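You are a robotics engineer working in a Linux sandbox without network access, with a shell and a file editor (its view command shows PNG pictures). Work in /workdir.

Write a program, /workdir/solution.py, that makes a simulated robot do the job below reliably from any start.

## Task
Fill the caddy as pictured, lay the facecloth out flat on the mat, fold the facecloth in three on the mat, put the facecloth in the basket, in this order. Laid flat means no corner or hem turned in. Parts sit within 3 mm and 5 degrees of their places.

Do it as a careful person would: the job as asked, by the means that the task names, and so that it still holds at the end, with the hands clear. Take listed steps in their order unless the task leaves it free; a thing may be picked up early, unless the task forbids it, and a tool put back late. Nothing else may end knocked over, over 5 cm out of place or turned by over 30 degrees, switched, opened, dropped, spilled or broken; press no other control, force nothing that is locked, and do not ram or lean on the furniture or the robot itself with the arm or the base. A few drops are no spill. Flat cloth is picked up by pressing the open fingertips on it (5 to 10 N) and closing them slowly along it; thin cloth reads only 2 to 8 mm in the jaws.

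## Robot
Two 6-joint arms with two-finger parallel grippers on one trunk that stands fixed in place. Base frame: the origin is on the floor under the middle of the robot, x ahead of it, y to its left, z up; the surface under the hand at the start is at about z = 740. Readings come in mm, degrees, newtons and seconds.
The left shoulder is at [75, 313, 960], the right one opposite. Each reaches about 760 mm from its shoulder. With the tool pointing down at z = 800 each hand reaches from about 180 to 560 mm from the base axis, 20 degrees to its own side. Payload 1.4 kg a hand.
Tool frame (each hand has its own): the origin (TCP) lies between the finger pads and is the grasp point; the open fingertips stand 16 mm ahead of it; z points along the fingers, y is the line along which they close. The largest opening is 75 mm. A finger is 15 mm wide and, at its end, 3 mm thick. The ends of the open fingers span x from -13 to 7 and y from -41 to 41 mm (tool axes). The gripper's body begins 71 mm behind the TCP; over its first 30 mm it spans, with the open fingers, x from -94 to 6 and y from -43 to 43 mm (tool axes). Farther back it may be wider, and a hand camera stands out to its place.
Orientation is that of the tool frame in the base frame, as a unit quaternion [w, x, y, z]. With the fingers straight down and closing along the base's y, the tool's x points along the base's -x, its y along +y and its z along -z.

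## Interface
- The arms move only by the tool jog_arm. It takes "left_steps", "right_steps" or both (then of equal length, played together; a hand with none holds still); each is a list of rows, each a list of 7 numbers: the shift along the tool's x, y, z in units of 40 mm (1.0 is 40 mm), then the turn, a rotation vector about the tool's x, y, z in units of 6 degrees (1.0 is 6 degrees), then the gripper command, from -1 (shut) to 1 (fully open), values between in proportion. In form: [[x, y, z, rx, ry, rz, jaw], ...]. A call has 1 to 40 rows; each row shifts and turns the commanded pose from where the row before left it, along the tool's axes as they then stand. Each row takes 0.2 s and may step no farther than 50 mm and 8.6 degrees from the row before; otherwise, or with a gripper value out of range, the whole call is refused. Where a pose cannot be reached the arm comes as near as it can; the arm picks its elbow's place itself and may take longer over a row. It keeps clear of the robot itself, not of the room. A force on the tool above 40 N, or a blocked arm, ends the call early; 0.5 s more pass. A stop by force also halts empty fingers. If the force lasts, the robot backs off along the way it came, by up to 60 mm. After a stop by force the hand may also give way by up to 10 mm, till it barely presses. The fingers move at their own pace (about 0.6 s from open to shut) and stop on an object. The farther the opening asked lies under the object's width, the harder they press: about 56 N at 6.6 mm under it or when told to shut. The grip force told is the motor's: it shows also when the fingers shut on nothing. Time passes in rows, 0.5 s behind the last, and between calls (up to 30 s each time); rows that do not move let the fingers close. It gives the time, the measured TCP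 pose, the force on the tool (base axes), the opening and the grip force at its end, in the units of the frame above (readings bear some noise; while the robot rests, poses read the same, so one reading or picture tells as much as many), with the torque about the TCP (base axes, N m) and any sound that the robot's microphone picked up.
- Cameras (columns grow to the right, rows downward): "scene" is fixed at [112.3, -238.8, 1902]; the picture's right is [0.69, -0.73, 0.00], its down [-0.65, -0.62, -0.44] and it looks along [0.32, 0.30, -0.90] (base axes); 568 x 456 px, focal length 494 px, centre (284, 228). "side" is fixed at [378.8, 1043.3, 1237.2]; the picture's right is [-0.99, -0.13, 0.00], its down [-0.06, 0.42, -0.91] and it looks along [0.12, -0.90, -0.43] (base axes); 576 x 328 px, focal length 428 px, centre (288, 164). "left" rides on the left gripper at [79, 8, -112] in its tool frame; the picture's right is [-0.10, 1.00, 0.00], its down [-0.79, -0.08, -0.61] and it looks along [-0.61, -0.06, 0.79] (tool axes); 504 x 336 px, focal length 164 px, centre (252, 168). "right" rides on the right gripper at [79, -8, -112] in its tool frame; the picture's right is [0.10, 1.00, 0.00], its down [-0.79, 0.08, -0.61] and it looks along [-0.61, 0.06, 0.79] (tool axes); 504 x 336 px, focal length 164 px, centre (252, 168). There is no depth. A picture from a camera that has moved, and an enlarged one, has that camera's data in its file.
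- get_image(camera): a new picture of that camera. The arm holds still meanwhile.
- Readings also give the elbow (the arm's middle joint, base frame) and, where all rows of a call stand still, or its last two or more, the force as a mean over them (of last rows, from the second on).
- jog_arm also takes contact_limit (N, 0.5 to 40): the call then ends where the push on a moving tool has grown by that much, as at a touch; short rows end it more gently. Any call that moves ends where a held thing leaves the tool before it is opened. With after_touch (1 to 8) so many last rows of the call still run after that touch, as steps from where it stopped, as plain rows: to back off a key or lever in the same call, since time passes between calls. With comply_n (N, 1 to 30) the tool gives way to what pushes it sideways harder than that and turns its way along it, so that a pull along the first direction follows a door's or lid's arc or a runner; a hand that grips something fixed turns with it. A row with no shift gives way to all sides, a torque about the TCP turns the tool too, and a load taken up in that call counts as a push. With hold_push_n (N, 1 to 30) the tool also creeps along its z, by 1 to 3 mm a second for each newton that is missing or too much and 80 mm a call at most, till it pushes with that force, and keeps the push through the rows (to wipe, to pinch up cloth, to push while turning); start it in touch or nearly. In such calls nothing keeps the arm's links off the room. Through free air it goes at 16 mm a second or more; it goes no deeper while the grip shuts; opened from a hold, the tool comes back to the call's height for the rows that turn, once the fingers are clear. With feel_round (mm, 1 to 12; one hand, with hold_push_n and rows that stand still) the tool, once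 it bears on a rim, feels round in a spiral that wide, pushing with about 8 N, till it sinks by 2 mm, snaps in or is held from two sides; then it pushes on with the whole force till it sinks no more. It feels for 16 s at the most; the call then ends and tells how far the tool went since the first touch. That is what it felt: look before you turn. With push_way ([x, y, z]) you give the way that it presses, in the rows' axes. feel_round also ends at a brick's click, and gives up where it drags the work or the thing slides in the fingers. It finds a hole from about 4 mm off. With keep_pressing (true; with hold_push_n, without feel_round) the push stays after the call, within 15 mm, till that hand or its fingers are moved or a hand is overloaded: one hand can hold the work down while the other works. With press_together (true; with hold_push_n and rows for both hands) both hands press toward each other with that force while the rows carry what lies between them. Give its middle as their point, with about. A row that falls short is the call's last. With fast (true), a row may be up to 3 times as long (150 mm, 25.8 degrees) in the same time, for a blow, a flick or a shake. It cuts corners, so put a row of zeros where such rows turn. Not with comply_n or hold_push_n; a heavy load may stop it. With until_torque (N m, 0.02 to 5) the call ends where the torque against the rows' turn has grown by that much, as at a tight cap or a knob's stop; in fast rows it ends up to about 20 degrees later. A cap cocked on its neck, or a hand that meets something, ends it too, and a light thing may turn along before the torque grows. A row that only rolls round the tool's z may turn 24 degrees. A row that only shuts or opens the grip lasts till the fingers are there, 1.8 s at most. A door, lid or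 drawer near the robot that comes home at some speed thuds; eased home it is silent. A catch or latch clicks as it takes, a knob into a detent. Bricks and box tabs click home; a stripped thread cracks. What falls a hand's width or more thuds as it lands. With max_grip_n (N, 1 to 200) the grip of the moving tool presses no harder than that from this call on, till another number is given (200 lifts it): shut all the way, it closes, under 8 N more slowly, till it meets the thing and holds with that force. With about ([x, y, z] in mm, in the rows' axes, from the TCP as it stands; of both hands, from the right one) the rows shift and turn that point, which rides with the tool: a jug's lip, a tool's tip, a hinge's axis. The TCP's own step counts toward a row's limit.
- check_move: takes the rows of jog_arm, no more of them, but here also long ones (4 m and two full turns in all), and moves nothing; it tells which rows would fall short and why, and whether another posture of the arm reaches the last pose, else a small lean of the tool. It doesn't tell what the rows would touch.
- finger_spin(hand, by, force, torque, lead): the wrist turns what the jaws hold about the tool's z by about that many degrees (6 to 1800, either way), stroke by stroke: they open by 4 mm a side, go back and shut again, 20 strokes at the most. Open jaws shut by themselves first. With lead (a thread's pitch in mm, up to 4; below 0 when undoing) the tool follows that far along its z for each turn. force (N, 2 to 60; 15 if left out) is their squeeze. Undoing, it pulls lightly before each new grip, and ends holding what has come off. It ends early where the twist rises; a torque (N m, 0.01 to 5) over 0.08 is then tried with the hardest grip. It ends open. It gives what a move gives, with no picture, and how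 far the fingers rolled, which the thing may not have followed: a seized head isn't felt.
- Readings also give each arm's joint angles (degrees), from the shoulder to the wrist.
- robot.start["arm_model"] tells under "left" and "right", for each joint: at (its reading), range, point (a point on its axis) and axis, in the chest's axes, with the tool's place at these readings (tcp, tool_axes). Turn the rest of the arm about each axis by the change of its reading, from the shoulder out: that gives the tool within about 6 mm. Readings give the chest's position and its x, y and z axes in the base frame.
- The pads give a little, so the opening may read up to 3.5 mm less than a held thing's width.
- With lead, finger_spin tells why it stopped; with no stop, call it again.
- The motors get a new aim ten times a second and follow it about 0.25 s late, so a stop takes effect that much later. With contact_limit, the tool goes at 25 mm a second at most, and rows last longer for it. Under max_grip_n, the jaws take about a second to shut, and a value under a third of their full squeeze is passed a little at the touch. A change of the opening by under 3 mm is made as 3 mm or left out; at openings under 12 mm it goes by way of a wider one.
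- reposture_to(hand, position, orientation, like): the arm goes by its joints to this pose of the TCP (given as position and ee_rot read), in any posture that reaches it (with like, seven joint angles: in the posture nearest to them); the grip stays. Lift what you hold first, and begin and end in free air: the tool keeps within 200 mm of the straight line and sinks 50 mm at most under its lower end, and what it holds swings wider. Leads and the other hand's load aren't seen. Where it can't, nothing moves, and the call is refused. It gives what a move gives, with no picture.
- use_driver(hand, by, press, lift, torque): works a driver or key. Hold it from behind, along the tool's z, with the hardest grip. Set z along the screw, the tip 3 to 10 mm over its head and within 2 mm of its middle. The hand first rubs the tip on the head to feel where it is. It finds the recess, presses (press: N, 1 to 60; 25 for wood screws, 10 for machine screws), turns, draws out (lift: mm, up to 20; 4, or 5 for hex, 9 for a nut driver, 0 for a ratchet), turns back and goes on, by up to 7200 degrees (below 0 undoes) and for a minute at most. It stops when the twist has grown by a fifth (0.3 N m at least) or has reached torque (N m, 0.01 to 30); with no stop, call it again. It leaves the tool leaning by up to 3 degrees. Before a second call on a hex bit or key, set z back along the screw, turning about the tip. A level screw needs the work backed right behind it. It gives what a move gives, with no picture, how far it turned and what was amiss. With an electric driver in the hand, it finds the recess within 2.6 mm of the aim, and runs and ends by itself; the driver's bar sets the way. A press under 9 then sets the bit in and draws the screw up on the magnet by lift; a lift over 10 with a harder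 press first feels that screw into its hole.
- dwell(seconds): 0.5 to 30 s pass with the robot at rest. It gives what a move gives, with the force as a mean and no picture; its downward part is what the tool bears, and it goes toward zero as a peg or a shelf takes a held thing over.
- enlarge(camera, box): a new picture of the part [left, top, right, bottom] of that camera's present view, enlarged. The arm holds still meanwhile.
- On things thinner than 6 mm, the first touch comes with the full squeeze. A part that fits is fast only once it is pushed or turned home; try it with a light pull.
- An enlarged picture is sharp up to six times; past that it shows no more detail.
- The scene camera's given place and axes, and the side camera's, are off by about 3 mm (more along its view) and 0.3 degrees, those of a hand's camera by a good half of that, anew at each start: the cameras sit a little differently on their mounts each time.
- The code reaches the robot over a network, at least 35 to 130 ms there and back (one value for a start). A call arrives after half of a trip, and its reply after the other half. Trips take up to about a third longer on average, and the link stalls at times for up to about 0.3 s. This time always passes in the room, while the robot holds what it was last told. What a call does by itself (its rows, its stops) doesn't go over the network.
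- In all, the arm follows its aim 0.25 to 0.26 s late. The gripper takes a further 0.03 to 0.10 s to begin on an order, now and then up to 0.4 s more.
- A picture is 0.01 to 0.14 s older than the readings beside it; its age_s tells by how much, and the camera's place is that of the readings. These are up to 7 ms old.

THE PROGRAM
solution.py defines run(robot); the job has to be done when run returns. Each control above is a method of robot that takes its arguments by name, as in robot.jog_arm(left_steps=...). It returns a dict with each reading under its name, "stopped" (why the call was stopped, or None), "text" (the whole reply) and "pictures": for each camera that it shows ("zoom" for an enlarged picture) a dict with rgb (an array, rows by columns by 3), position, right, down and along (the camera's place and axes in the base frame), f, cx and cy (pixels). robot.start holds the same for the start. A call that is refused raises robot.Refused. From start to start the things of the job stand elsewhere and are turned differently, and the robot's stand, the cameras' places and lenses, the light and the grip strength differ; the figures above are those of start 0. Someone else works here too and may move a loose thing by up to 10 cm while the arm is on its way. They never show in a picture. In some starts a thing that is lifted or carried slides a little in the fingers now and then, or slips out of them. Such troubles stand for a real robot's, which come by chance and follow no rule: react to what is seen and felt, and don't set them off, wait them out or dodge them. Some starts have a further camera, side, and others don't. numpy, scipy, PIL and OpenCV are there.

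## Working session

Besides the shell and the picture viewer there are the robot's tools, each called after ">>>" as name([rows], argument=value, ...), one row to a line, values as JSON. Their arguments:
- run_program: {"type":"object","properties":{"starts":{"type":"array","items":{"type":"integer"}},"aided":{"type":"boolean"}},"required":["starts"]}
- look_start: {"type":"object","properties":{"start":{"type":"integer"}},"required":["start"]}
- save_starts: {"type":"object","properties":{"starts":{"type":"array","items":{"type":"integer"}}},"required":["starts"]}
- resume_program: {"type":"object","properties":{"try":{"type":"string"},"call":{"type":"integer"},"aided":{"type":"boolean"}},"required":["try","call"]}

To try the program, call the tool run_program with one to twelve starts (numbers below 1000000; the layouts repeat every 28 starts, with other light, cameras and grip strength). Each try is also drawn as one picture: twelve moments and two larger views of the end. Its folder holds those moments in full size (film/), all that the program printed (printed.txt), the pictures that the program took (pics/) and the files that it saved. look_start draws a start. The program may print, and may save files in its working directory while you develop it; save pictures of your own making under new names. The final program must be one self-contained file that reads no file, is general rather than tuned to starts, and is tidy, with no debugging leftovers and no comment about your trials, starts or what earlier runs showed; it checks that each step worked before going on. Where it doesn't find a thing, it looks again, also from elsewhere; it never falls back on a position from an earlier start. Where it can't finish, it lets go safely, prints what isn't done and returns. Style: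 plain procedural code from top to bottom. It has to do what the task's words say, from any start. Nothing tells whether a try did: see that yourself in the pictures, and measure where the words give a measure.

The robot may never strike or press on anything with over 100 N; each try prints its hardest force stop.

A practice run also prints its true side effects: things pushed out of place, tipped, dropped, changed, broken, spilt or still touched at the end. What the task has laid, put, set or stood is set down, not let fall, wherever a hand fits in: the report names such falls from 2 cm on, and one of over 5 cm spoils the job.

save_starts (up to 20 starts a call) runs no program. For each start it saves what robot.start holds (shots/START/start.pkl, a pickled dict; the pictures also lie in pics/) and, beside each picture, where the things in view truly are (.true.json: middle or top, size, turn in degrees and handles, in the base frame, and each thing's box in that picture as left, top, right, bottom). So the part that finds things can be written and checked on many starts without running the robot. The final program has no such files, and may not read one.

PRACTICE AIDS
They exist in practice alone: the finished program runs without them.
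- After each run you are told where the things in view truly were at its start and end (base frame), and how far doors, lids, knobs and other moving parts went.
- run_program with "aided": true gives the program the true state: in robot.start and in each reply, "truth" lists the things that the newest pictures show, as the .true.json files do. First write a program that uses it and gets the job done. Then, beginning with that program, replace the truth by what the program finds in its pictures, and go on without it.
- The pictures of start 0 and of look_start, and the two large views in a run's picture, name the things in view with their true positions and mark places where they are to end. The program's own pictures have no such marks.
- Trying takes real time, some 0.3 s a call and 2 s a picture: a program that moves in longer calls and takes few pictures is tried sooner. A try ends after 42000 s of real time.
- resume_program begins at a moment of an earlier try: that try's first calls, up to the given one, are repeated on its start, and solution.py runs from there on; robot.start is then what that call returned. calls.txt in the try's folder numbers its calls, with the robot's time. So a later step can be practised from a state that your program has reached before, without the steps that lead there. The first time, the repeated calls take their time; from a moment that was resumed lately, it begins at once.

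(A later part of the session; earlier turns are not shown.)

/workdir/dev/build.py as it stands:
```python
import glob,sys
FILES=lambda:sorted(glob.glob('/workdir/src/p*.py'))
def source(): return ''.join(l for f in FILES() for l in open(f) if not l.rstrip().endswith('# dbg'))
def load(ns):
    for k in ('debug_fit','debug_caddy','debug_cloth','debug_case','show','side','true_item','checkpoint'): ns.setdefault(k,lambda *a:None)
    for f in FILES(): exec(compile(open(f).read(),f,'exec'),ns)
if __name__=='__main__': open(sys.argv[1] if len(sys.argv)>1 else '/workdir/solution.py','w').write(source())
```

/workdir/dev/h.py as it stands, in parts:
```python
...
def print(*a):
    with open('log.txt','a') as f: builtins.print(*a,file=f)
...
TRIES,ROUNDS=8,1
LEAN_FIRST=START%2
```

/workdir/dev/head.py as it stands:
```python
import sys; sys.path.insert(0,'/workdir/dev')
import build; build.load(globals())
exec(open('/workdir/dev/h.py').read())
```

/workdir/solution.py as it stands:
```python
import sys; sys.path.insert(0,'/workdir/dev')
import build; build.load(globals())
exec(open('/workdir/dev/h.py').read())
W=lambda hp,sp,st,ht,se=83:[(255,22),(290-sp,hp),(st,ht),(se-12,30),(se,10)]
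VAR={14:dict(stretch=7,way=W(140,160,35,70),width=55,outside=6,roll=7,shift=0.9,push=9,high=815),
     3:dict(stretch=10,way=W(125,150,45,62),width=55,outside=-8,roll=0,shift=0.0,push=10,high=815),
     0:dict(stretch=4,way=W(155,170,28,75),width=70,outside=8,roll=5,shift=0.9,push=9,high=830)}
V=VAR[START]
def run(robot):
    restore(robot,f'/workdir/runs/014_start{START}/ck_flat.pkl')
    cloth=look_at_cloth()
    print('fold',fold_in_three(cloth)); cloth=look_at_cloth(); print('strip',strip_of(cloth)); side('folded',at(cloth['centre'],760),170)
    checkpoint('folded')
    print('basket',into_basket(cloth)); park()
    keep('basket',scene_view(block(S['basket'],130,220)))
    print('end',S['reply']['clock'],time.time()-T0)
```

```bash
cd /workdir && cat src/p9_cloth.py src/pz_run.py
```

```text
# ---------------------------------------------------------------- handling cloth

PINCH = 40.0                            # opening of the fingers before a pinch
GATHER = PINCH / 2 - 3                  # how far each finger travels in a pinch
SIDE_INSET, HEM_INSET = 26.0, 17.0      # where a corner is pinched
CLOTH_GRIP = 40.0


def fingertip_pose(p, yaw, pitch):
    """The tool pose whose lowest fingertip edges are at p."""
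    R = attitude(yaw, pitch)
    return p - R @ vec(np.clip(pitch - 3, -13, 7), 0, 16), R


def reach_for(hand, p, yaw, least=0, most=80, lifts=(0,), room=3.0):
    """The steepest pose that puts the fingertips at p, heading as near to yaw as may be, or None.

    Near the table the hand may lean less far, or its camera would touch.
    """
    swivel = wrap(yaw - heading(from_shoulder(hand, p)))
    for pitch in range(least, int(min(most, 43 + 0.4 * (p[2] - MAT_TOP))) + 1, 3):
        for keep in (1.0, 0.75) if pitch < 24 else (1.0, 0.75, 0.5, 0.25, 0.0):
            pose = fingertip_pose(p, yaw - (1 - keep) * swivel, pitch)
            if reachable(hand, [raised(pose, lift) for lift in lifts], room):
                return pose
    return None


def hand_body(hand, pose):
    return hand_points(PINCH) * [1, SIDE[hand], 1] @ pose[1].T + pose[0]


def hands_apart(poses):
    """The least gap between the two hands and forearms at these poses."""
    bodies = []
    for hand, (P, R) in poses.items():
        joints = forward(hand, solve(hand, P, R)[0])[3]
        links = np.r_[np.linspace(joints[2], joints[3], 6), np.linspace(joints[3], P - 110 * R[:, 2], 4)]
        body = hand_body(hand, (P, R))
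        bodies.append((np.r_[body, links], np.r_[np.zeros(len(body)), np.full(len(links), 45)]))
    (a, ra), (b, rb) = bodies
    return float((np.linalg.norm(a[:, None] - b, axis=-1) - ra[:, None] - rb).min())


def clear_of_things(hand, pose):
    points = hand_body(hand, pose)
    to_rim = np.maximum(np.abs(beyond(points, S["basket"], BASKET_SIZE) + 2), points[:, 2] - BASKET_TOP)
    return gap_to_things(points) > 12 and to_rim.min() > 7


def pinch_poses(wishes, least=0):
    """Poses for a pinch at (place, yaw) with each hand, clear of each other and of everything else, or None."""
    poses = {hand: reach_for(hand, at(p, CLOTH_TOP - 1), yaw, int(least), lifts=(0, 50)) for hand, (p, yaw) in wishes.items()}
    if any(pose is None or not clear_of_things(hand, pose) for hand, pose in poses.items()):
        return None
    return poses if len(poses) == 1 or hands_apart(poses) > 40 else None


def shift_hands(shifts, rows, jaws=None, **options):
    """Shift the aims of the hands evenly over so many rows, while the fingers ease to their new opening."""
    tracks = {}
    for hand, shift in shifts.items():
        P, R = forward(hand, S["aim"][hand])[:2]
        tracks[hand] = [inverse(hand, P + share * shift, R, S["aim"][hand])[0] for share in np.arange(1, rows + 1) / rows]
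    return send(tracks, jaws, ease=True, **options)


def toward_each_other(hands, distance):
    """For two hands, shifts along their closing lines by which they approach each other."""
    if len(hands) == 1:
        return {hand: np.zeros(3) for hand in hands}
    poses = {hand: tool_pose(hand) for hand in hands}
    across = poses["left"][0] - poses["right"][0]
    return {hand: -SIDE[hand] * distance * at(R[:, 1], 0) * np.sign(R[:, 1] @ across) for hand, (_, R) in poses.items()}


def holds_cloth(hands):
    return all(opening(hand) > 1.2 for hand in hands)


def pinch(poses, width=PINCH, shifts=None, push=6.5):
    """Press the open fingertips on the cloth, close them slowly and lift a little. Returns whether all hold cloth."""
    rise(poses, 880)
    over = {hand: reach_for(hand, at(pose[0], 880), yaw_of(pose), room=1) or raised(pose, 50) for hand, pose in poses.items()}
    if (move({hand: [over[hand], raised(pose, 50)] for hand, pose in poses.items()}, {hand: width for hand in poses}, straight=False)
            or move({hand: [raised(pose, 14)] for hand, pose in poses.items()}, speed=120)):
        return False
    settle({hand: raised(pose, 8) for hand, pose in poses.items()}, 3, 1)
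    for hand in poses:
        press(hand, push, 6)
        P, R = forward(hand, S["aim"][hand])[:2]
        S["aim"][hand] = inverse(hand, at(P, reading(hand)[0][2] - 8), R, S["aim"][hand])[0]
    shift_hands(shifts or toward_each_other(poses, 0.8 * GATHER), int(width / 5), {hand: 0 for hand in poses}, max_grip_n=CLOTH_GRIP)
    grip({hand: 0 for hand in poses})
    for hand in poses: show(hand, "shut")  # dbg
    shift_hands({hand: UP * 30 for hand in poses}, 2)
    for hand in poses:
        renew_aim(hand, S["aim"][hand])
    print("pinched", [opening(hand) for hand in poses])  # dbg
    return holds_cloth(poses)


def lead_cloth(way, speed=200):
    """Take the fingertips through a list of {hand: (point, yaw)}. Returns whether they got there with the cloth."""
    paths = {hand: [reach_for(hand, *wishes[hand], room=1.5) for wishes in way] for hand in way[0]}
    if any(pose is None for path in paths.values() for pose in path):
        print("UNREACHABLE", [(h, w[h]) for h in paths for w, p in zip(way, paths[h]) if p is None])  # dbg
        return False
    stopped = move(paths, speed=speed)
    if stopped or not holds_cloth(paths): print("LOST CLOTH", stopped, [opening(h) for h in paths])  # dbg
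    return not stopped and holds_cloth(paths)


def release(hands, width=PINCH):
    """Open the fingers, so that they smooth out what they had gathered, and draw them up clear of the cloth."""
    shift_hands(toward_each_other(hands, -GATHER - 4), 6, {hand: width for hand in hands})
    rise(hands, 850, speed=150)


def lower_and_release(hands):
    """Set down whatever the hands still hold, straight below or nearby, and let go."""
    held = [hand for hand in hands if S["jaw"][hand] == 0 and holds_cloth([hand])]
    rise([hand for hand in hands if hand not in held], 880)
    spots = {}
    for hand in held:
        pose = tool_pose(hand)
        spot = at(pose[0], CLOTH_TOP + 12)
        spot[0] = np.clip(spot[0], S["mat"][0] - 130, S["mat"][0] + 90)
        while reach_for(hand, spot, yaw_of(pose)) is None and norm(from_shoulder(hand, spot)) > 400:
            spot[:2] -= 15 * unit(from_shoulder(hand, spot))
        spot[2] += 35 * (abs(beyond(spot, S["basket"], BASKET_SIZE)) < 30)
        spots[hand] = spot, yaw_of(pose)
    if spots:
        lead_cloth([spots], 150)
    for hand in hands:
        release([hand])


def hem_wishes(edge, insets):
    """Where and how the hands pinch a hem, so far from its ends. It runs from left to right, as the outline does."""
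    wishes = {}
    for hand, line, inset in zip(HANDS, (edge, edge[::-1]), map(int, insets)):
        inward = SIDE[hand] * leftward(unit(line[inset + 25] - line[inset - 15]))
        wishes[hand] = line[inset] + HEM_INSET * inward, heading(inward)
    return wishes


# ---------------------------------------------------------------- laying the cloth flat

def flaw(corner):
    """0 for what looks like a true corner lying flat, up to 1.3 for a fold or a bunched tip."""
    return min(1.3, abs(corner["angle"] - 90) / 40 + corner["blunt"] / 25)


def best_hem(cloth, stalls):
    """A hem that the hands can take near its two ends: (wishes, poses, each hand's distance from its middle) or None.

    A doubtful corner is left hanging free, and the places are varied when the last try gained nothing.
    """
    corners, choices = cloth["corners"], []
    for ends in zip(corners, corners[1:] + corners[:1]):
        edge, flaws = edge_between(cloth, *ends), [flaw(corner) for corner in ends]
        facing = heading(leftward(edge[-1] - edge[0]))
        fault = (max(0, CLOTH - 15 - len(edge)) / 45 + max(0, len(edge) - CLOTH - 15) / 15 + abs(facing) / 150
                 + (len(edge) - norm(edge[-1] - edge[0])) / 40 + 2 * min(flaws) + max(flaws))
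        if len(edge) > 150: print("hem", ends[0]["point"], len(edge), round(facing), np.round(flaws, 2).tolist(), round(fault, 2))  # dbg
        if fault < 3.4 and abs(facing) < 80 and len(edge) > 190:
            choices.append((fault + 0.7 * (stalls == 2) * (fault < 2.5) * (len(edge) > 260), edge, flaws))
    for _, edge, flaws in sorted(choices, key=lambda choice: choice[0]):
        insets = [((SIDE_INSET, 42, 32) if value < 0.6 else (55, 75, 40))[stalls % 3] for value in flaws]
        length = CLOTH - 2 if max(flaws) < 0.45 else min(CLOTH - 2, len(edge) + 12)
        wishes = hem_wishes(edge, insets)
        for keep in (1.0, 0.7):
            poses = pinch_poses({hand: (p, keep * yaw) for hand, (p, yaw) in wishes.items()})
            if poses is not None:
                print("ACTION spread", insets, length, [(round(yaw_of(p)), round(pitch_of(p))) for p in poses.values()])  # dbg
                return wishes, poses, {hand: length / 2 - inset - GATHER + 2 for hand, inset in zip(HANDS, insets)}
    return None


def spread(wishes, poses, halves):
    """Lift the cloth by a hem till it hangs free, then lay it on the mat from the far side toward the robot."""
    x, y = S["mat"][:2]
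    twist = {hand: float(np.clip(wrap(yaw_of(poses[hand]) - wishes[hand][1]), -30, 30)) for hand in HANDS}

    def pair(ahead, z, twisted=0.0):
        return {hand: (vec(ahead, y + SIDE[hand] * halves[hand], z), twisted * twist[hand]) for hand in HANDS}

    far, near = min(x + 180, 728), x - 10 - CLOTH / 2 + HEM_INSET
    done = (pinch(poses)
            and lead_cloth([{hand: (at(wishes[hand][0], 810), yaw_of(poses[hand])) for hand in HANDS},
                            pair(x - 50, 900), pair(x + 40, 1030), pair(far, 1030)])
            and lead_cloth([pair(far - 25, 995), pair(far - 110, 915), pair(far - 200, 830, 0.5), pair(far - 270, 775, 1),
                            pair(near, 762, 1), pair(near, MAT_TOP, 1)], 170))
    if done:
        release(HANDS)
    else:
        lower_and_release(HANDS)


def drag(cloth, stalls):
    """Take the cloth by a corner that sticks out and draw it across the mat, so that other corners come to light."""
    x, y = S["mat"][:2]
    way = 1 if cloth["centre"][1] < y + 60 else -1
    hand = "right" if way > 0 else "left"
    places = []
    for corner in sorted(cloth["corners"], key=lambda corner: corner["angle"] - way * corner["point"][1]):
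        inward = unit(corner["after"] + corner["before"])
        places.append((corner["point"] + (37, 44, 31)[stalls % 3] * inward, heading(-inward)))
    for p, yaw in places + [(cloth["centre"], 0.0)]:
        poses = pinch_poses({hand: (p, yaw if abs(wrap(yaw - heading(from_shoulder(hand, p)))) < 105 else yaw + 180)})
        if poses is not None:
            break
    else:
        return
    goal = vec(x - 15, y + way * 110)
    while reach_for(hand, at(goal, 790), 60 * way, most=30) is None and way * (goal[1] - y) > -100:
        goal[1] -= way * 10
    stages = [(at(p, 795), yaw_of(poses[hand]))]
    if way * (goal[1] - p[1]) < 180:
        stages += [(at(goal, 920), 30 * way), (vec(x - 30, y - way * 150, 1010), 30 * way)]
    stages += [(at(goal - [0, 20 * way], 790), 60 * way), (at(goal, CLOTH_TOP + 3), 60 * way)]
    print("ACTION drag", p, goal, len(stages), round(yaw_of(poses[hand])), round(pitch_of(poses[hand])))  # dbg
    if pinch(poses) and lead_cloth([{hand: stage} for stage in stages], 150):
        release([hand])
    else:
        lower_and_release([hand])


def lay_flat():
    """Work the cloth until it is seen to lie flat on the mat. Returns it as seen, or None."""
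    stalls, area = 0, 0.0
    for _ in range(TRIES):
        cloth = look_at_cloth()
        if cloth is None or lies_flat(cloth):
            return cloth
        stalls = 0 if cloth["area"] > area + 0.04 * CLOTH ** 2 else stalls + 1
        area = cloth["area"]
        hem = best_hem(cloth, stalls) if stalls % 5 != 4 else None
        if hem is None:
            drag(cloth, stalls)
        else:
            spread(*hem)
    cloth = look_at_cloth()
    return cloth if cloth is not None and lies_flat(cloth) else None


# ---------------------------------------------------------------- folding, and into the basket

# The way of the pinched hem in a fold: how far short of the far hem, and how high above the cloth.
FOLD_WAY = [(255, 22), (130, 140), (35, 70), (71, 30), (83, 10)]


def fold_in_three(cloth):
    """Carry the near hem out toward the far one and back, so that the cloth lies in three layers on its far third.

    Returns the cloth as then seen, or None unless it is an even strip on the mat.
    """
    near_left, near_right, far_right, far_left = four_corners(cloth)
    wishes = hem_wishes(edge_between(cloth, near_left, near_right), (SIDE_INSET, SIDE_INSET))
    across = unit(leftward(far_right["point"] - far_left["point"]))
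    far_middle = (far_left["point"] + far_right["point"]) / 2
    half = norm(wishes["left"][0] - wishes["right"][0]) / 2 - GATHER + 7
    way = [{hand: (at(far_middle - short * across + SIDE[hand] * half * leftward(across), CLOTH_TOP + height), heading(across))
            for hand in HANDS} for short, height in FOLD_WAY]
    ends = [reach_for(hand, *way[-1][hand], room=1.5) for hand in HANDS]
    poses = pinch_poses(wishes, min(24, max(24 if pose is None else pitch_of(pose) for pose in ends)))
    if poses is None:
        return None
    print("ACTION fold", [round(pitch_of(p)) for p in poses.values()], [p and round(pitch_of(p)) for p in ends])  # dbg
    if pinch(poses) and lead_cloth(way[:2], 130) and lead_cloth(way[2:], 110):
        release(HANDS)
    else:
        lower_and_release(HANDS)
    cloth = look_at_cloth()
    side("folded", at(far_middle - 50 * across, 760), 170)  # dbg
    on_mat = cloth is not None and beyond(cloth["outline"], S["mat"], MAT_SIZE).max() < 8
    return cloth if on_mat and is_folded(cloth) else None


def draw_into_basket(cloth):
    """Grip all three layers at the strip's right end and draw it lengthwise over the rim into the basket."""
    centre, along, length, _ = strip_of(cloth)
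    spine = cloth["outline"][np.abs(cross(along, cloth["outline"] - centre)) < 12]
    end = centre + along * ((spine - centre) @ along).min()
    width, held, yaw = 55.0, end + 46 * along, heading(along) - 90
    pose = reach_for("right", at(end + (width / 2 - 6) * along, CLOTH_TOP + 2), yaw, lifts=(0, 50))
    if pose is None:
        return
    # The inner finger rests on the cloth and stays put, while the outer one, rolled lower, sweeps the layers to it.
    R = rot(np.radians(7) * at(-leftward(along), 0)) @ pose[1]
    pose = pose[0] + (pose[1] - R) @ TIP, R
    basket, axis = S["basket"][:2], direction(S["basket"][2] + 90)
    stop = basket - axis * (min(length, CLOTH + 5) / 2 - 36)
    last = next((z for z in range(754, 800, 4) if reach_for("right", at(stop, z), S["basket"][2], room=1.5)), 800)
    ahead = [at(basket + axis * 160, 815), at(basket, 815), at(stop + 20 * axis, max(785, last + 10))]
    way = [(at(held - 25 * along, 800), yaw)] + [(p, S["basket"][2]) for p in ahead if (held - p[:2]) @ axis > 35]
    way.append((at(stop, last), S["basket"][2]))
    print("ACTION basket", end, stop, last, round(pitch_of(pose)))  # dbg
    if pinch({"right": pose}, width, {"right": at(along, 0) * 0.45 * width}, 9) and lead_cloth([{"right": p} for p in way], 120):
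        release(["right"], 45)
    else:
        lower_and_release(["right"])


def put_in_basket(cloth):
    """Returns whether the cloth is seen to lie in the basket, still folded."""
    find_basket()
    for _ in range(4):
        draw_into_basket(cloth)
        find_basket()
        cloth = look_at_cloth()
        if cloth is None or not is_folded(cloth, 25):
            return False
        if is_in_basket(cloth):
            return True
    return False


# ---------------------------------------------------------------- the job

def do_job():
    """Returns what is not done, or None."""
    if not (find_mat() and find_caddy() and find_basket()):
        return "the whole job: the mat, the caddy or the basket was not found"
    for hand in HANDS:
        if not calibrate(hand):
            return f"the whole job: the {hand} hand's camera could not make out the mat"
        park([hand])
    for name in ITEMS:
        if not fill(name):
            print("RESULT", name, "FAILED"); continue  # dbg
            return f"filling the caddy, from the {name} on, and all steps with the facecloth"
    checkpoint("caddy")  # dbg
    for _ in range(ROUNDS):
        undone = "laying the facecloth flat, folding it and putting it in the basket"
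        cloth = lay_flat()
        if cloth is None:
            break
        checkpoint("flat")  # dbg
        undone = "folding the facecloth and putting it in the basket"
        cloth = fold_in_three(cloth)
        if cloth is not None:
            checkpoint("folded")  # dbg
            undone = "putting the folded facecloth in the basket"
            if put_in_basket(cloth):
                return None
    return undone


def run(robot):
    begin(robot)
    try:
        undone = do_job()
    except robot.Refused as refusal:
        undone = f"the rest of the job, since a move was refused ({refusal})"
        lower_and_release(HANDS)
    park()
    print("Done." if undone is None else f"Not done: {undone}.")
```

```bash
cd /workdir && cat dev/head.py > solution.py && mkdir -p /tmp/t_start1 && cd /tmp/t_start1 && python3 -c "
exec(open('/workdir/solution.py').read())
print(run)
import builtins; builtins.print(run, TRIES, LEAN_FIRST)
" && cd /workdir && python3 -m pyflakes --version 2>/dev/null
```

```text
<function run at 0x7f9ba1e61080> 8 1
```

>>> run_program(starts=[112,113,114,115,116,117,118,119,120,121,122,123], aided=true)

```text
start 112: the program ran to its end; ended at 592 s after 334 calls; force stops 0; side effects: none; picture: runs/016_start112/film.png
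truly, at the start (base frame, mm): orange shampoo bottle middle [450.0, 361.0, 778.0], turned -56.0 degrees; white lotion bottle middle [350.0, 526.0, 778.0], turned -179.0 degrees; pink soap pack middle [414.0, 277.0, 764.0], turned -91.0 degrees; blue dental kit middle [365.0, 333.0, 782.0], turned -75.0 degrees; facecloth middle [386.0, -306.0, 758.0], its own corners [[407.0, -306.0, 743.0], [367.0, -394.0, 743.0], [280.0, -412.0, 746.0], [397.0, -166.0, 743.0]], 37% lying open; mat top [470.0, 60.0, 744.0], turned -90.0 degrees; basket top [580.0, -305.0, 744.0], turned -87.0 degrees; onyx caddy middle [550.0, 360.0, 754.0], turned -90.0 degrees
truly, at the end (base frame, mm): orange shampoo bottle middle [550.0, 423.0, 784.0], turned -62.0 degrees; white lotion bottle middle [550.0, 381.0, 784.0], turned 150.0 degrees; pink soap pack middle [550.0, 340.0, 770.0], turned -89.0 degrees; blue dental kit middle [551.0, 300.0, 788.0], turned -91.0 degrees; facecloth middle [437.0, 30.0, 757.0], its own corners [[507.0, -45.0, 747.0], [395.0, -50.0, 747.0], [493.0, 211.0, 747.0], [483.0, -39.0, 753.0]], 37% lying open; mat top [470.0, 60.0, 744.0], turned -90.0 degrees; basket top [580.0, -305.0, 744.0], turned -87.0 degrees; spectacle case middle [395.0, -685.0, 753.0], turned -4.0 degrees; perfume middle [475.0, -600.0, 753.0], turned 2.0 degrees; mailer left inner wall middle [422.0, -801.0, 741.0], turned to 0.0 degrees (shut 90.0, open 0.0); mailer left front ear middle [333.0, -879.0, 741.0], turned to -0.0 degrees (shut 90.0, open 0.0)
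truly, parts that move: mailer left front ear turns from 90 (shut) to 0 (open) degrees: -0 at the start, -0 to -0 on the way, -0 at the end; mailer left inner wall turns from 90 (shut) to 0 (open) degrees: 0 at the start, 0 to 0 on the way, 0 at the end

start 113: the program ran to its end; ended at 626 s after 326 calls; force stops 0; side effects: none; picture: runs/016_start113/film.png
truly, at the start (base frame, mm): orange shampoo bottle middle [573.0, 252.0, 778.0], turned -89.0 degrees; white lotion bottle middle [465.0, 434.0, 778.0], turned -108.0 degrees; pink soap pack middle [481.0, 322.0, 764.0], turned 171.0 degrees; blue dental kit middle [452.0, 212.0, 782.0], turned -121.0 degrees; facecloth middle [457.0, -395.0, 761.0], its own corners [[470.0, -399.0, 743.0], [448.0, -491.0, 743.0], [401.0, -517.0, 746.0], [426.0, -268.0, 743.0]], 29% lying open; mat top [570.0, -40.0, 744.0], turned -90.0 degrees; basket top [688.0, -441.0, 744.0], turned -89.0 degrees
truly, at the end (base frame, mm): orange shampoo bottle middle [652.0, 322.0, 784.0], turned -89.0 degrees; white lotion bottle middle [651.0, 281.0, 784.0], turned -117.0 degrees; pink soap pack middle [652.0, 240.0, 770.0], turned 90.0 degrees; blue dental kit middle [652.0, 199.0, 788.0], turned -90.0 degrees; facecloth middle [533.0, -100.0, 760.0], its own corners [[496.0, -98.0, 753.0], [561.0, 77.0, 747.0], [496.0, -179.0, 769.0], [636.0, -202.0, 747.0]], 42% lying open; mat top [570.0, -40.0, 744.0], turned -90.0 degrees; basket top [688.0, -441.0, 744.0], turned -89.0 degrees

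start 114: the program ran to its end; ended at 499 s after 262 calls; force stops 0; side effects: none; picture: runs/016_start114/film.png
truly, at the start (base frame, mm): orange shampoo bottle middle [435.0, 202.0, 778.0], turned 113.0 degrees; white lotion bottle middle [482.0, 260.0, 778.0], turned -6.0 degrees; pink soap pack middle [435.0, 353.0, 764.0], turned -98.0 degrees; blue dental kit middle [356.0, 259.0, 782.0], turned -98.0 degrees; facecloth middle [433.0, -424.0, 760.0], its own corners [[451.0, -426.0, 743.0], [431.0, -518.0, 743.0], [350.0, -536.0, 746.0], [412.0, -295.0, 743.0]], 32% lying open; mat top [470.0, -40.0, 744.0], turned -90.0 degrees; basket top [586.0, -434.0, 744.0], turned -82.0 degrees; onyx caddy middle [550.0, 260.0, 754.0], turned -90.0 degrees; basket middle [586.0, -434.0, 756.0], turned -82.0 degrees
truly, at the end (base frame, mm): orange shampoo bottle middle [551.0, 322.0, 784.0], turned 128.0 degrees; white lotion bottle middle [552.0, 280.0, 784.0], turned -8.0 degrees; pink soap pack middle [552.0, 240.0, 770.0], turned -90.0 degrees; blue dental kit middle [551.0, 199.0, 788.0], turned -90.0 degrees; facecloth middle [588.0, -428.0, 753.0], its own corners [[655.0, -561.0, 748.0], [551.0, -565.0, 763.0], [537.0, -293.0, 763.0], [619.0, -284.0, 747.0]], 36% lying open; mat top [470.0, -40.0, 744.0], turned -90.0 degrees; basket top [586.0, -434.0, 744.0], turned -82.0 degrees; spectacle case middle [395.0, -785.0, 753.0], turned -4.0 degrees; perfume middle [475.0, -700.0, 753.0], turned 2.0 degrees
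truly, parts that move: mailer left inner wall turns from 90 (shut) to 0 (open) degrees: 0 at the start, 0 to 0 on the way, 0 at the end

start 115: the program ran to its end; ended at 509 s after 295 calls; force stops 0; side effects: none; picture: runs/016_start115/film.png
truly, at the start (base frame, mm): orange shampoo bottle middle [459.0, 168.0, 778.0], turned 37.0 degrees; white lotion bottle middle [309.0, 258.0, 778.0], turned -84.0 degrees; pink soap pack middle [524.0, 387.0, 764.0], turned -178.0 degrees; blue dental kit middle [416.0, 295.0, 782.0], turned -52.0 degrees; facecloth middle [385.0, -406.0, 762.0], its own corners [[390.0, -401.0, 743.0], [404.0, -504.0, 744.0], [407.0, -536.0, 743.0], [311.0, -289.0, 743.0]], 29% lying open; mat top [470.0, -40.0, 744.0], turned -90.0 degrees; basket top [571.0, -462.0, 744.0], turned -94.0 degrees; onyx caddy middle [550.0, 260.0, 754.0], turned -90.0 degrees; basket middle [571.0, -462.0, 756.0], turned -94.0 degrees
truly, at the end (base frame, mm): orange shampoo bottle middle [550.0, 322.0, 784.0], turned 53.0 degrees; white lotion bottle middle [549.0, 280.0, 784.0], turned -69.0 degrees; pink soap pack middle [551.0, 240.0, 770.0], turned 90.0 degrees; blue dental kit middle [550.0, 199.0, 788.0], turned -90.0 degrees; facecloth middle [461.0, -27.0, 749.0], its own corners [[601.0, 119.0, 755.0], [597.0, -160.0, 747.0], [329.0, -115.0, 747.0], [371.0, 3.0, 747.0]], 86% lying open; mat top [470.0, -40.0, 744.0], turned -90.0 degrees; basket top [571.0, -462.0, 744.0], turned -94.0 degrees; spectacle case middle [395.0, -785.0, 753.0], turned -4.0 degrees; perfume middle [475.0, -700.0, 753.0], turned 2.0 degrees

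start 116: the program ran to its end; ended at 666 s after 359 calls; force stops 0; side effects: none; picture: runs/016_start116/film.png
truly, at the start (base frame, mm): orange shampoo bottle middle [414.0, 233.0, 778.0], turned -97.0 degrees; white lotion bottle middle [334.0, 325.0, 778.0], turned 19.0 degrees; pink soap pack middle [267.0, 381.0, 764.0], turned -25.0 degrees; blue dental kit middle [404.0, 354.0, 782.0], turned -105.0 degrees; facecloth middle [358.0, -359.0, 766.0], its own corners [[362.0, -352.0, 742.0], [385.0, -454.0, 747.0], [411.0, -402.0, 797.0], [290.0, -248.0, 743.0]], 23% lying open; mat top [420.0, 10.0, 744.0], turned -90.0 degrees; basket top [538.0, -372.0, 744.0], turned -81.0 degrees; onyx caddy middle [500.0, 310.0, 754.0], turned -90.0 degrees
truly, at the end (base frame, mm): orange shampoo bottle middle [501.0, 372.0, 784.0], turned -71.0 degrees; white lotion bottle middle [502.0, 330.0, 784.0], turned 9.0 degrees; pink soap pack middle [502.0, 291.0, 770.0], turned -90.0 degrees; blue dental kit middle [502.0, 250.0, 788.0], turned -90.0 degrees; facecloth middle [545.0, -377.0, 753.0], its own corners [[579.0, -231.0, 751.0], [621.0, -507.0, 747.0], [528.0, -516.0, 765.0], [489.0, -244.0, 763.0]], 39% lying open; mat top [420.0, 10.0, 744.0], turned -90.0 degrees; basket top [538.0, -372.0, 744.0], turned -81.0 degrees; spectacle case middle [345.0, -735.0, 753.0], turned -4.0 degrees; perfume middle [425.0, -650.0, 753.0], turned 2.0 degrees; mailer left inner wall middle [373.0, -851.0, 741.0], turned to 0.0 degrees (shut 90.0, open 0.0); mailer left front ear middle [283.0, -929.0, 741.0], turned to -0.0 degrees (shut 90.0, open 0.0)
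truly, parts that move: mailer left inner wall turns from 90 (shut) to 0 (open) degrees: 0 at the start, 0 to 0 on the way, 0 at the end; mailer left front ear turns from 90 (shut) to 0 (open) degrees: -0 at the start, -0 to -0 on the way, -0 at the end

start 117: the program ran to its end; ended at 522 s after 316 calls; force stops 0; side effects: none; picture: runs/016_start117/film.png
truly, at the start (base frame, mm): orange shampoo bottle middle [470.0, 282.0, 778.0], turned -132.0 degrees; white lotion bottle middle [427.0, 224.0, 778.0], turned -93.0 degrees; pink soap pack middle [518.0, 357.0, 764.0], turned 146.0 degrees; blue dental kit middle [535.0, 215.0, 782.0], turned -71.0 degrees; facecloth middle [453.0, -413.0, 762.0], its own corners [[464.0, -417.0, 743.0], [445.0, -509.0, 751.0], [392.0, -446.0, 788.0], [420.0, -292.0, 743.0]], 25% lying open; mat top [570.0, -40.0, 744.0], turned -90.0 degrees; basket top [665.0, -469.0, 744.0], turned -87.0 degrees
truly, at the end (base frame, mm): orange shampoo bottle middle [652.0, 321.0, 784.0], turned -117.0 degrees; white lotion bottle middle [653.0, 280.0, 784.0], turned -79.0 degrees; pink soap pack middle [653.0, 240.0, 770.0], turned 92.0 degrees; blue dental kit middle [653.0, 198.0, 788.0], turned -89.0 degrees; facecloth middle [676.0, -471.0, 753.0], its own corners [[720.0, -611.0, 747.0], [629.0, -609.0, 762.0], [643.0, -329.0, 762.0], [725.0, -329.0, 747.0]], 35% lying open; mat top [570.0, -40.0, 744.0], turned -90.0 degrees; basket top [665.0, -469.0, 744.0], turned -87.0 degrees
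truly, parts that move: mailer left inner wall turns from 90 (shut) to 0 (open) degrees: 0 at the start, 0 to 0 on the way, 0 at the end; mailer left back ear turns from 90 (shut) to 0 (open) degrees: 0 at the start, 0 to 0 on the way, 0 at the end; mailer left lid wing turns from 90 (shut) to 0 (open) degrees: 0 at the start, 0 to 0 on the way, 0 at the end; mailer left outer wall turns from 90 (shut) to 0 (open) degrees: -0 at the start, -0 to -0 on the way, -0 at the end

start 118: the program ran to its end; ended at 558 s after 319 calls; force stops 0; side effects: none; picture: runs/016_start118/film.png
truly, at the start (base frame, mm): orange shampoo bottle middle [548.0, 449.0, 778.0], turned 27.0 degrees; white lotion bottle middle [459.0, 241.0, 778.0], turned 144.0 degrees; pink soap pack middle [389.0, 329.0, 764.0], turned -141.0 degrees; blue dental kit middle [316.0, 238.0, 782.0], turned -71.0 degrees; facecloth middle [356.0, -328.0, 762.0], its own corners [[366.0, -324.0, 742.0], [356.0, -424.0, 743.0], [349.0, -460.0, 744.0], [310.0, -199.0, 743.0]], 29% lying open; mat top [470.0, 10.0, 744.0], turned -90.0 degrees; basket top [565.0, -376.0, 744.0], turned -94.0 degrees; onyx caddy middle [550.0, 310.0, 754.0], turned -90.0 degrees; basket middle [565.0, -376.0, 756.0], turned -94.0 degrees
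truly, at the end (base frame, mm): orange shampoo bottle middle [551.0, 372.0, 784.0], turned 20.0 degrees; white lotion bottle middle [551.0, 332.0, 784.0], turned 158.0 degrees; pink soap pack middle [554.0, 292.0, 779.0], turned -90.0 degrees; blue dental kit middle [551.0, 249.0, 788.0], turned -90.0 degrees; facecloth middle [434.0, -33.0, 756.0], its own corners [[578.0, -116.0, 749.0], [347.0, -78.0, 751.0], [490.0, -47.0, 747.0], [462.0, 137.0, 747.0]], 47% lying open; mat top [470.0, 10.0, 744.0], turned -90.0 degrees; basket top [565.0, -376.0, 744.0], turned -94.0 degrees; spectacle case middle [395.0, -735.0, 753.0], turned -4.0 degrees; perfume middle [475.0, -650.0, 753.0], turned 2.0 degrees; mailer left inner wall middle [422.0, -851.0, 741.0], turned to 0.0 degrees (shut 90.0, open 0.0)
truly, parts that move: mailer left inner wall turns from 90 (shut) to 0 (open) degrees: 0 at the start, 0 to 0 on the way, 0 at the end

start 119: the program ran to its end; ended at 518 s after 289 calls; force stops 0; side effects: none; picture: runs/016_start119/film.png
truly, at the start (base frame, mm): orange shampoo bottle middle [465.0, 445.0, 778.0], turned 148.0 degrees; white lotion bottle middle [533.0, 375.0, 778.0], turned -13.0 degrees; pink soap pack middle [470.0, 346.0, 764.0], turned 13.0 degrees; blue dental kit middle [405.0, 302.0, 782.0], turned -63.0 degrees; facecloth middle [467.0, -284.0, 763.0], its own corners [[472.0, -281.0, 742.0], [480.0, -379.0, 743.0], [454.0, -412.0, 744.0], [411.0, -165.0, 743.0]], 27% lying open; mat top [520.0, 60.0, 744.0], turned -90.0 degrees; basket top [637.0, -319.0, 744.0], turned -90.0 degrees
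truly, at the end (base frame, mm): orange shampoo bottle middle [601.0, 421.0, 784.0], turned 144.0 degrees; white lotion bottle middle [600.0, 382.0, 784.0], turned -28.0 degrees; pink soap pack middle [601.0, 340.0, 770.0], turned 90.0 degrees; blue dental kit middle [601.0, 299.0, 788.0], turned -90.0 degrees; facecloth middle [497.0, -4.0, 757.0], its own corners [[450.0, -40.0, 754.0], [503.0, -151.0, 747.0], [389.0, -22.0, 749.0], [512.0, 101.0, 753.0]], 38% lying open; mat top [520.0, 60.0, 744.0], turned -90.0 degrees; basket top [637.0, -319.0, 744.0], turned -90.0 degrees; spectacle case middle [445.0, -685.0, 753.0], turned -4.0 degrees; perfume middle [525.0, -600.0, 753.0], turned 2.0 degrees; mailer left front ear middle [383.0, -879.0, 741.0], turned to -0.0 degrees (shut 90.0, open 0.0)
truly, parts that move: mailer left front ear turns from 90 (shut) to 0 (open) degrees: -0 at the start, -0 to -0 on the way, -0 at the end

start 120: the program ran to its end; ended at 723 s after 430 calls; force stops 0; side effects: none; picture: runs/016_start120/film.png
truly, at the start (base frame, mm): orange shampoo bottle middle [326.0, 220.0, 778.0], turned -160.0 degrees; white lotion bottle middle [445.0, 258.0, 778.0], turned -159.0 degrees; pink soap pack middle [461.0, 408.0, 764.0], turned 87.0 degrees; blue dental kit middle [425.0, 343.0, 782.0], turned -105.0 degrees; facecloth middle [374.0, -340.0, 761.0], its own corners [[389.0, -342.0, 743.0], [353.0, -430.0, 744.0], [288.0, -447.0, 744.0], [357.0, -219.0, 743.0]], 29% lying open; mat top [470.0, 10.0, 744.0], turned -90.0 degrees; basket top [586.0, -400.0, 744.0], turned -93.0 degrees; onyx caddy middle [550.0, 310.0, 754.0], turned -90.0 degrees
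truly, at the end (base frame, mm): orange shampoo bottle middle [551.0, 372.0, 784.0], turned -154.0 degrees; white lotion bottle middle [551.0, 331.0, 784.0], turned -156.0 degrees; pink soap pack middle [554.0, 290.0, 779.0], turned 90.0 degrees; blue dental kit middle [551.0, 249.0, 788.0], turned -90.0 degrees; facecloth middle [393.0, 3.0, 751.0], its own corners [[388.0, 159.0, 747.0], [427.0, -121.0, 755.0], [446.0, -154.0, 747.0], [502.0, 122.0, 753.0]], 58% lying open; mat top [470.0, 10.0, 744.0], turned -90.0 degrees; basket top [586.0, -400.0, 744.0], turned -93.0 degrees; spectacle case middle [395.0, -735.0, 753.0], turned -4.0 degrees; perfume middle [475.0, -650.0, 753.0], turned 2.0 degrees; mailer left inner wall middle [422.0, -851.0, 741.0], turned to 0.0 degrees (shut 90.0, open 0.0)
truly, parts that move: mailer left inner wall turns from 90 (shut) to 0 (open) degrees: 0 at the start, 0 to 0 on the way, 0 at the end

start 121: the program ran to its end; ended at 458 s after 268 calls; force stops 0; side effects: none; picture: runs/016_start121/film.png
truly, at the start (base frame, mm): orange shampoo bottle middle [317.0, 456.0, 778.0], turned -65.0 degrees; white lotion bottle middle [412.0, 360.0, 778.0], turned -5.0 degrees; pink soap pack middle [435.0, 511.0, 764.0], turned -84.0 degrees; blue dental kit middle [346.0, 396.0, 782.0], turned -108.0 degrees; facecloth middle [415.0, -238.0, 765.0], its own corners [[434.0, -234.0, 743.0], [413.0, -321.0, 749.0], [454.0, -268.0, 802.0], [378.0, -113.0, 743.0]], 23% lying open; mat top [470.0, 110.0, 744.0], turned -90.0 degrees; basket top [593.0, -300.0, 744.0], turned -80.0 degrees; onyx caddy middle [550.0, 410.0, 754.0], turned -90.0 degrees
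truly, at the end (base frame, mm): orange shampoo bottle middle [550.0, 472.0, 784.0], turned -85.0 degrees; white lotion bottle middle [550.0, 432.0, 784.0], turned -20.0 degrees; pink soap pack middle [551.0, 390.0, 770.0], turned -90.0 degrees; blue dental kit middle [550.0, 350.0, 788.0], turned -90.0 degrees; facecloth middle [597.0, -297.0, 753.0], its own corners [[632.0, -153.0, 751.0], [661.0, -430.0, 747.0], [578.0, -440.0, 763.0], [529.0, -168.0, 755.0]], 36% lying open; mat top [470.0, 110.0, 744.0], turned -90.0 degrees; basket top [593.0, -300.0, 744.0], turned -80.0 degrees; spectacle case middle [395.0, -635.0, 753.0], turned -4.0 degrees; perfume middle [475.0, -550.0, 753.0], turned 2.0 degrees; mailer left inner wall middle [422.0, -751.0, 741.0], turned to 0.0 degrees (shut 90.0, open 0.0); mailer left wall top middle [422.0, -785.0, 741.0], turned to 0.0 degrees (shut 90.0, open 0.0); mailer left outer wall middle [422.0, -820.0, 741.0], turned to -0.0 degrees (shut 90.0, open 0.0)
truly, parts that move: mailer left inner wall turns from 90 (shut) to 0 (open) degrees: 0 at the start, 0 to 0 on the way, 0 at the end; mailer left front ear turns from 90 (shut) to 0 (open) degrees: -0 at the start, -0 to -0 on the way, -0 at the end; mailer left outer wall turns from 90 (shut) to 0 (open) degrees: -0 at the start, -0 to -0 on the way, -0 at the end; mailer left lid wing turns from 90 (shut) to 0 (open) degrees: 0 at the start, 0 to 0 on the way, 0 at the end; mailer left wall top turns from 90 (shut) to 0 (open) degrees: 0 at the start, 0 to 0 on the way, 0 at the end

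start 122: the program ran to its end; ended at 479 s after 279 calls; force stops 0; side effects: none; picture: runs/016_start122/film.png
truly, at the start (base frame, mm): orange shampoo bottle middle [436.0, 311.0, 778.0], turned -81.0 degrees; white lotion bottle middle [511.0, 362.0, 778.0], turned 28.0 degrees; pink soap pack middle [624.0, 440.0, 764.0], turned 46.0 degrees; blue dental kit middle [412.0, 250.0, 782.0], turned -94.0 degrees; facecloth middle [395.0, -350.0, 761.0], its own corners [[418.0, -337.0, 743.0], [425.0, -442.0, 755.0], [298.0, -463.0, 749.0], [395.0, -217.0, 743.0]], 32% lying open; mat top [520.0, 10.0, 744.0], turned -90.0 degrees; basket top [667.0, -367.0, 744.0], turned -89.0 degrees; onyx caddy middle [600.0, 310.0, 754.0], turned -90.0 degrees
truly, at the end (base frame, mm): orange shampoo bottle middle [602.0, 372.0, 784.0], turned -56.0 degrees; white lotion bottle middle [601.0, 330.0, 784.0], turned 9.0 degrees; pink soap pack middle [603.0, 291.0, 770.0], turned 89.0 degrees; blue dental kit middle [603.0, 251.0, 788.0], turned -90.0 degrees; facecloth middle [668.0, -363.0, 754.0], its own corners [[706.0, -217.0, 758.0], [717.0, -494.0, 748.0], [637.0, -505.0, 773.0], [622.0, -232.0, 764.0]], 36% lying open; mat top [520.0, 10.0, 744.0], turned -90.0 degrees; basket top [667.0, -367.0, 744.0], turned -89.0 degrees; spectacle case middle [445.0, -735.0, 753.0], turned -4.0 degrees; perfume middle [525.0, -650.0, 753.0], turned 2.0 degrees

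start 123: the program ran to its end; ended at 436 s after 254 calls; force stops 0; side effects: none; picture: runs/016_start123/film.png
truly, at the start (base frame, mm): orange shampoo bottle middle [533.0, 408.0, 778.0], turned 8.0 degrees; white lotion bottle middle [392.0, 451.0, 778.0], turned 127.0 degrees; pink soap pack middle [506.0, 479.0, 764.0], turned 87.0 degrees; blue dental kit middle [358.0, 265.0, 782.0], turned -89.0 degrees; facecloth middle [399.0, -287.0, 760.0], its own corners [[425.0, -275.0, 743.0], [418.0, -372.0, 744.0], [336.0, -417.0, 769.0], [385.0, -153.0, 743.0]], 32% lying open; mat top [520.0, 60.0, 744.0], turned -90.0 degrees; basket top [595.0, -327.0, 744.0], turned -90.0 degrees; basket middle [595.0, -327.0, 756.0], turned -90.0 degrees
truly, at the end (base frame, mm): orange shampoo bottle middle [600.0, 423.0, 784.0], turned 2.0 degrees; white lotion bottle middle [601.0, 382.0, 784.0], turned 97.0 degrees; pink soap pack middle [601.0, 341.0, 770.0], turned 90.0 degrees; blue dental kit middle [601.0, 299.0, 788.0], turned -88.0 degrees; facecloth middle [597.0, -333.0, 754.0], its own corners [[633.0, -190.0, 750.0], [633.0, -473.0, 747.0], [535.0, -463.0, 751.0], [550.0, -193.0, 765.0]], 35% lying open; mat top [520.0, 60.0, 744.0], turned -90.0 degrees; basket top [595.0, -327.0, 744.0], turned -90.0 degrees; spectacle case middle [445.0, -685.0, 753.0], turned -4.0 degrees; perfume middle [525.0, -600.0, 753.0], turned 2.0 degrees
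truly, parts that move: mailer left front ear turns from 90 (shut) to 0 (open) degrees: -0 at the start, -0 to -0 on the way, -0 at the end; mailer left inner wall turns from 90 (shut) to 0 (open) degrees: 0 at the start, 0 to 0 on the way, 0 at the end; mailer left back ear turns from 90 (shut) to 0 (open) degrees: 0 at the start, 0 to 0 on the way, 0 at the end
```

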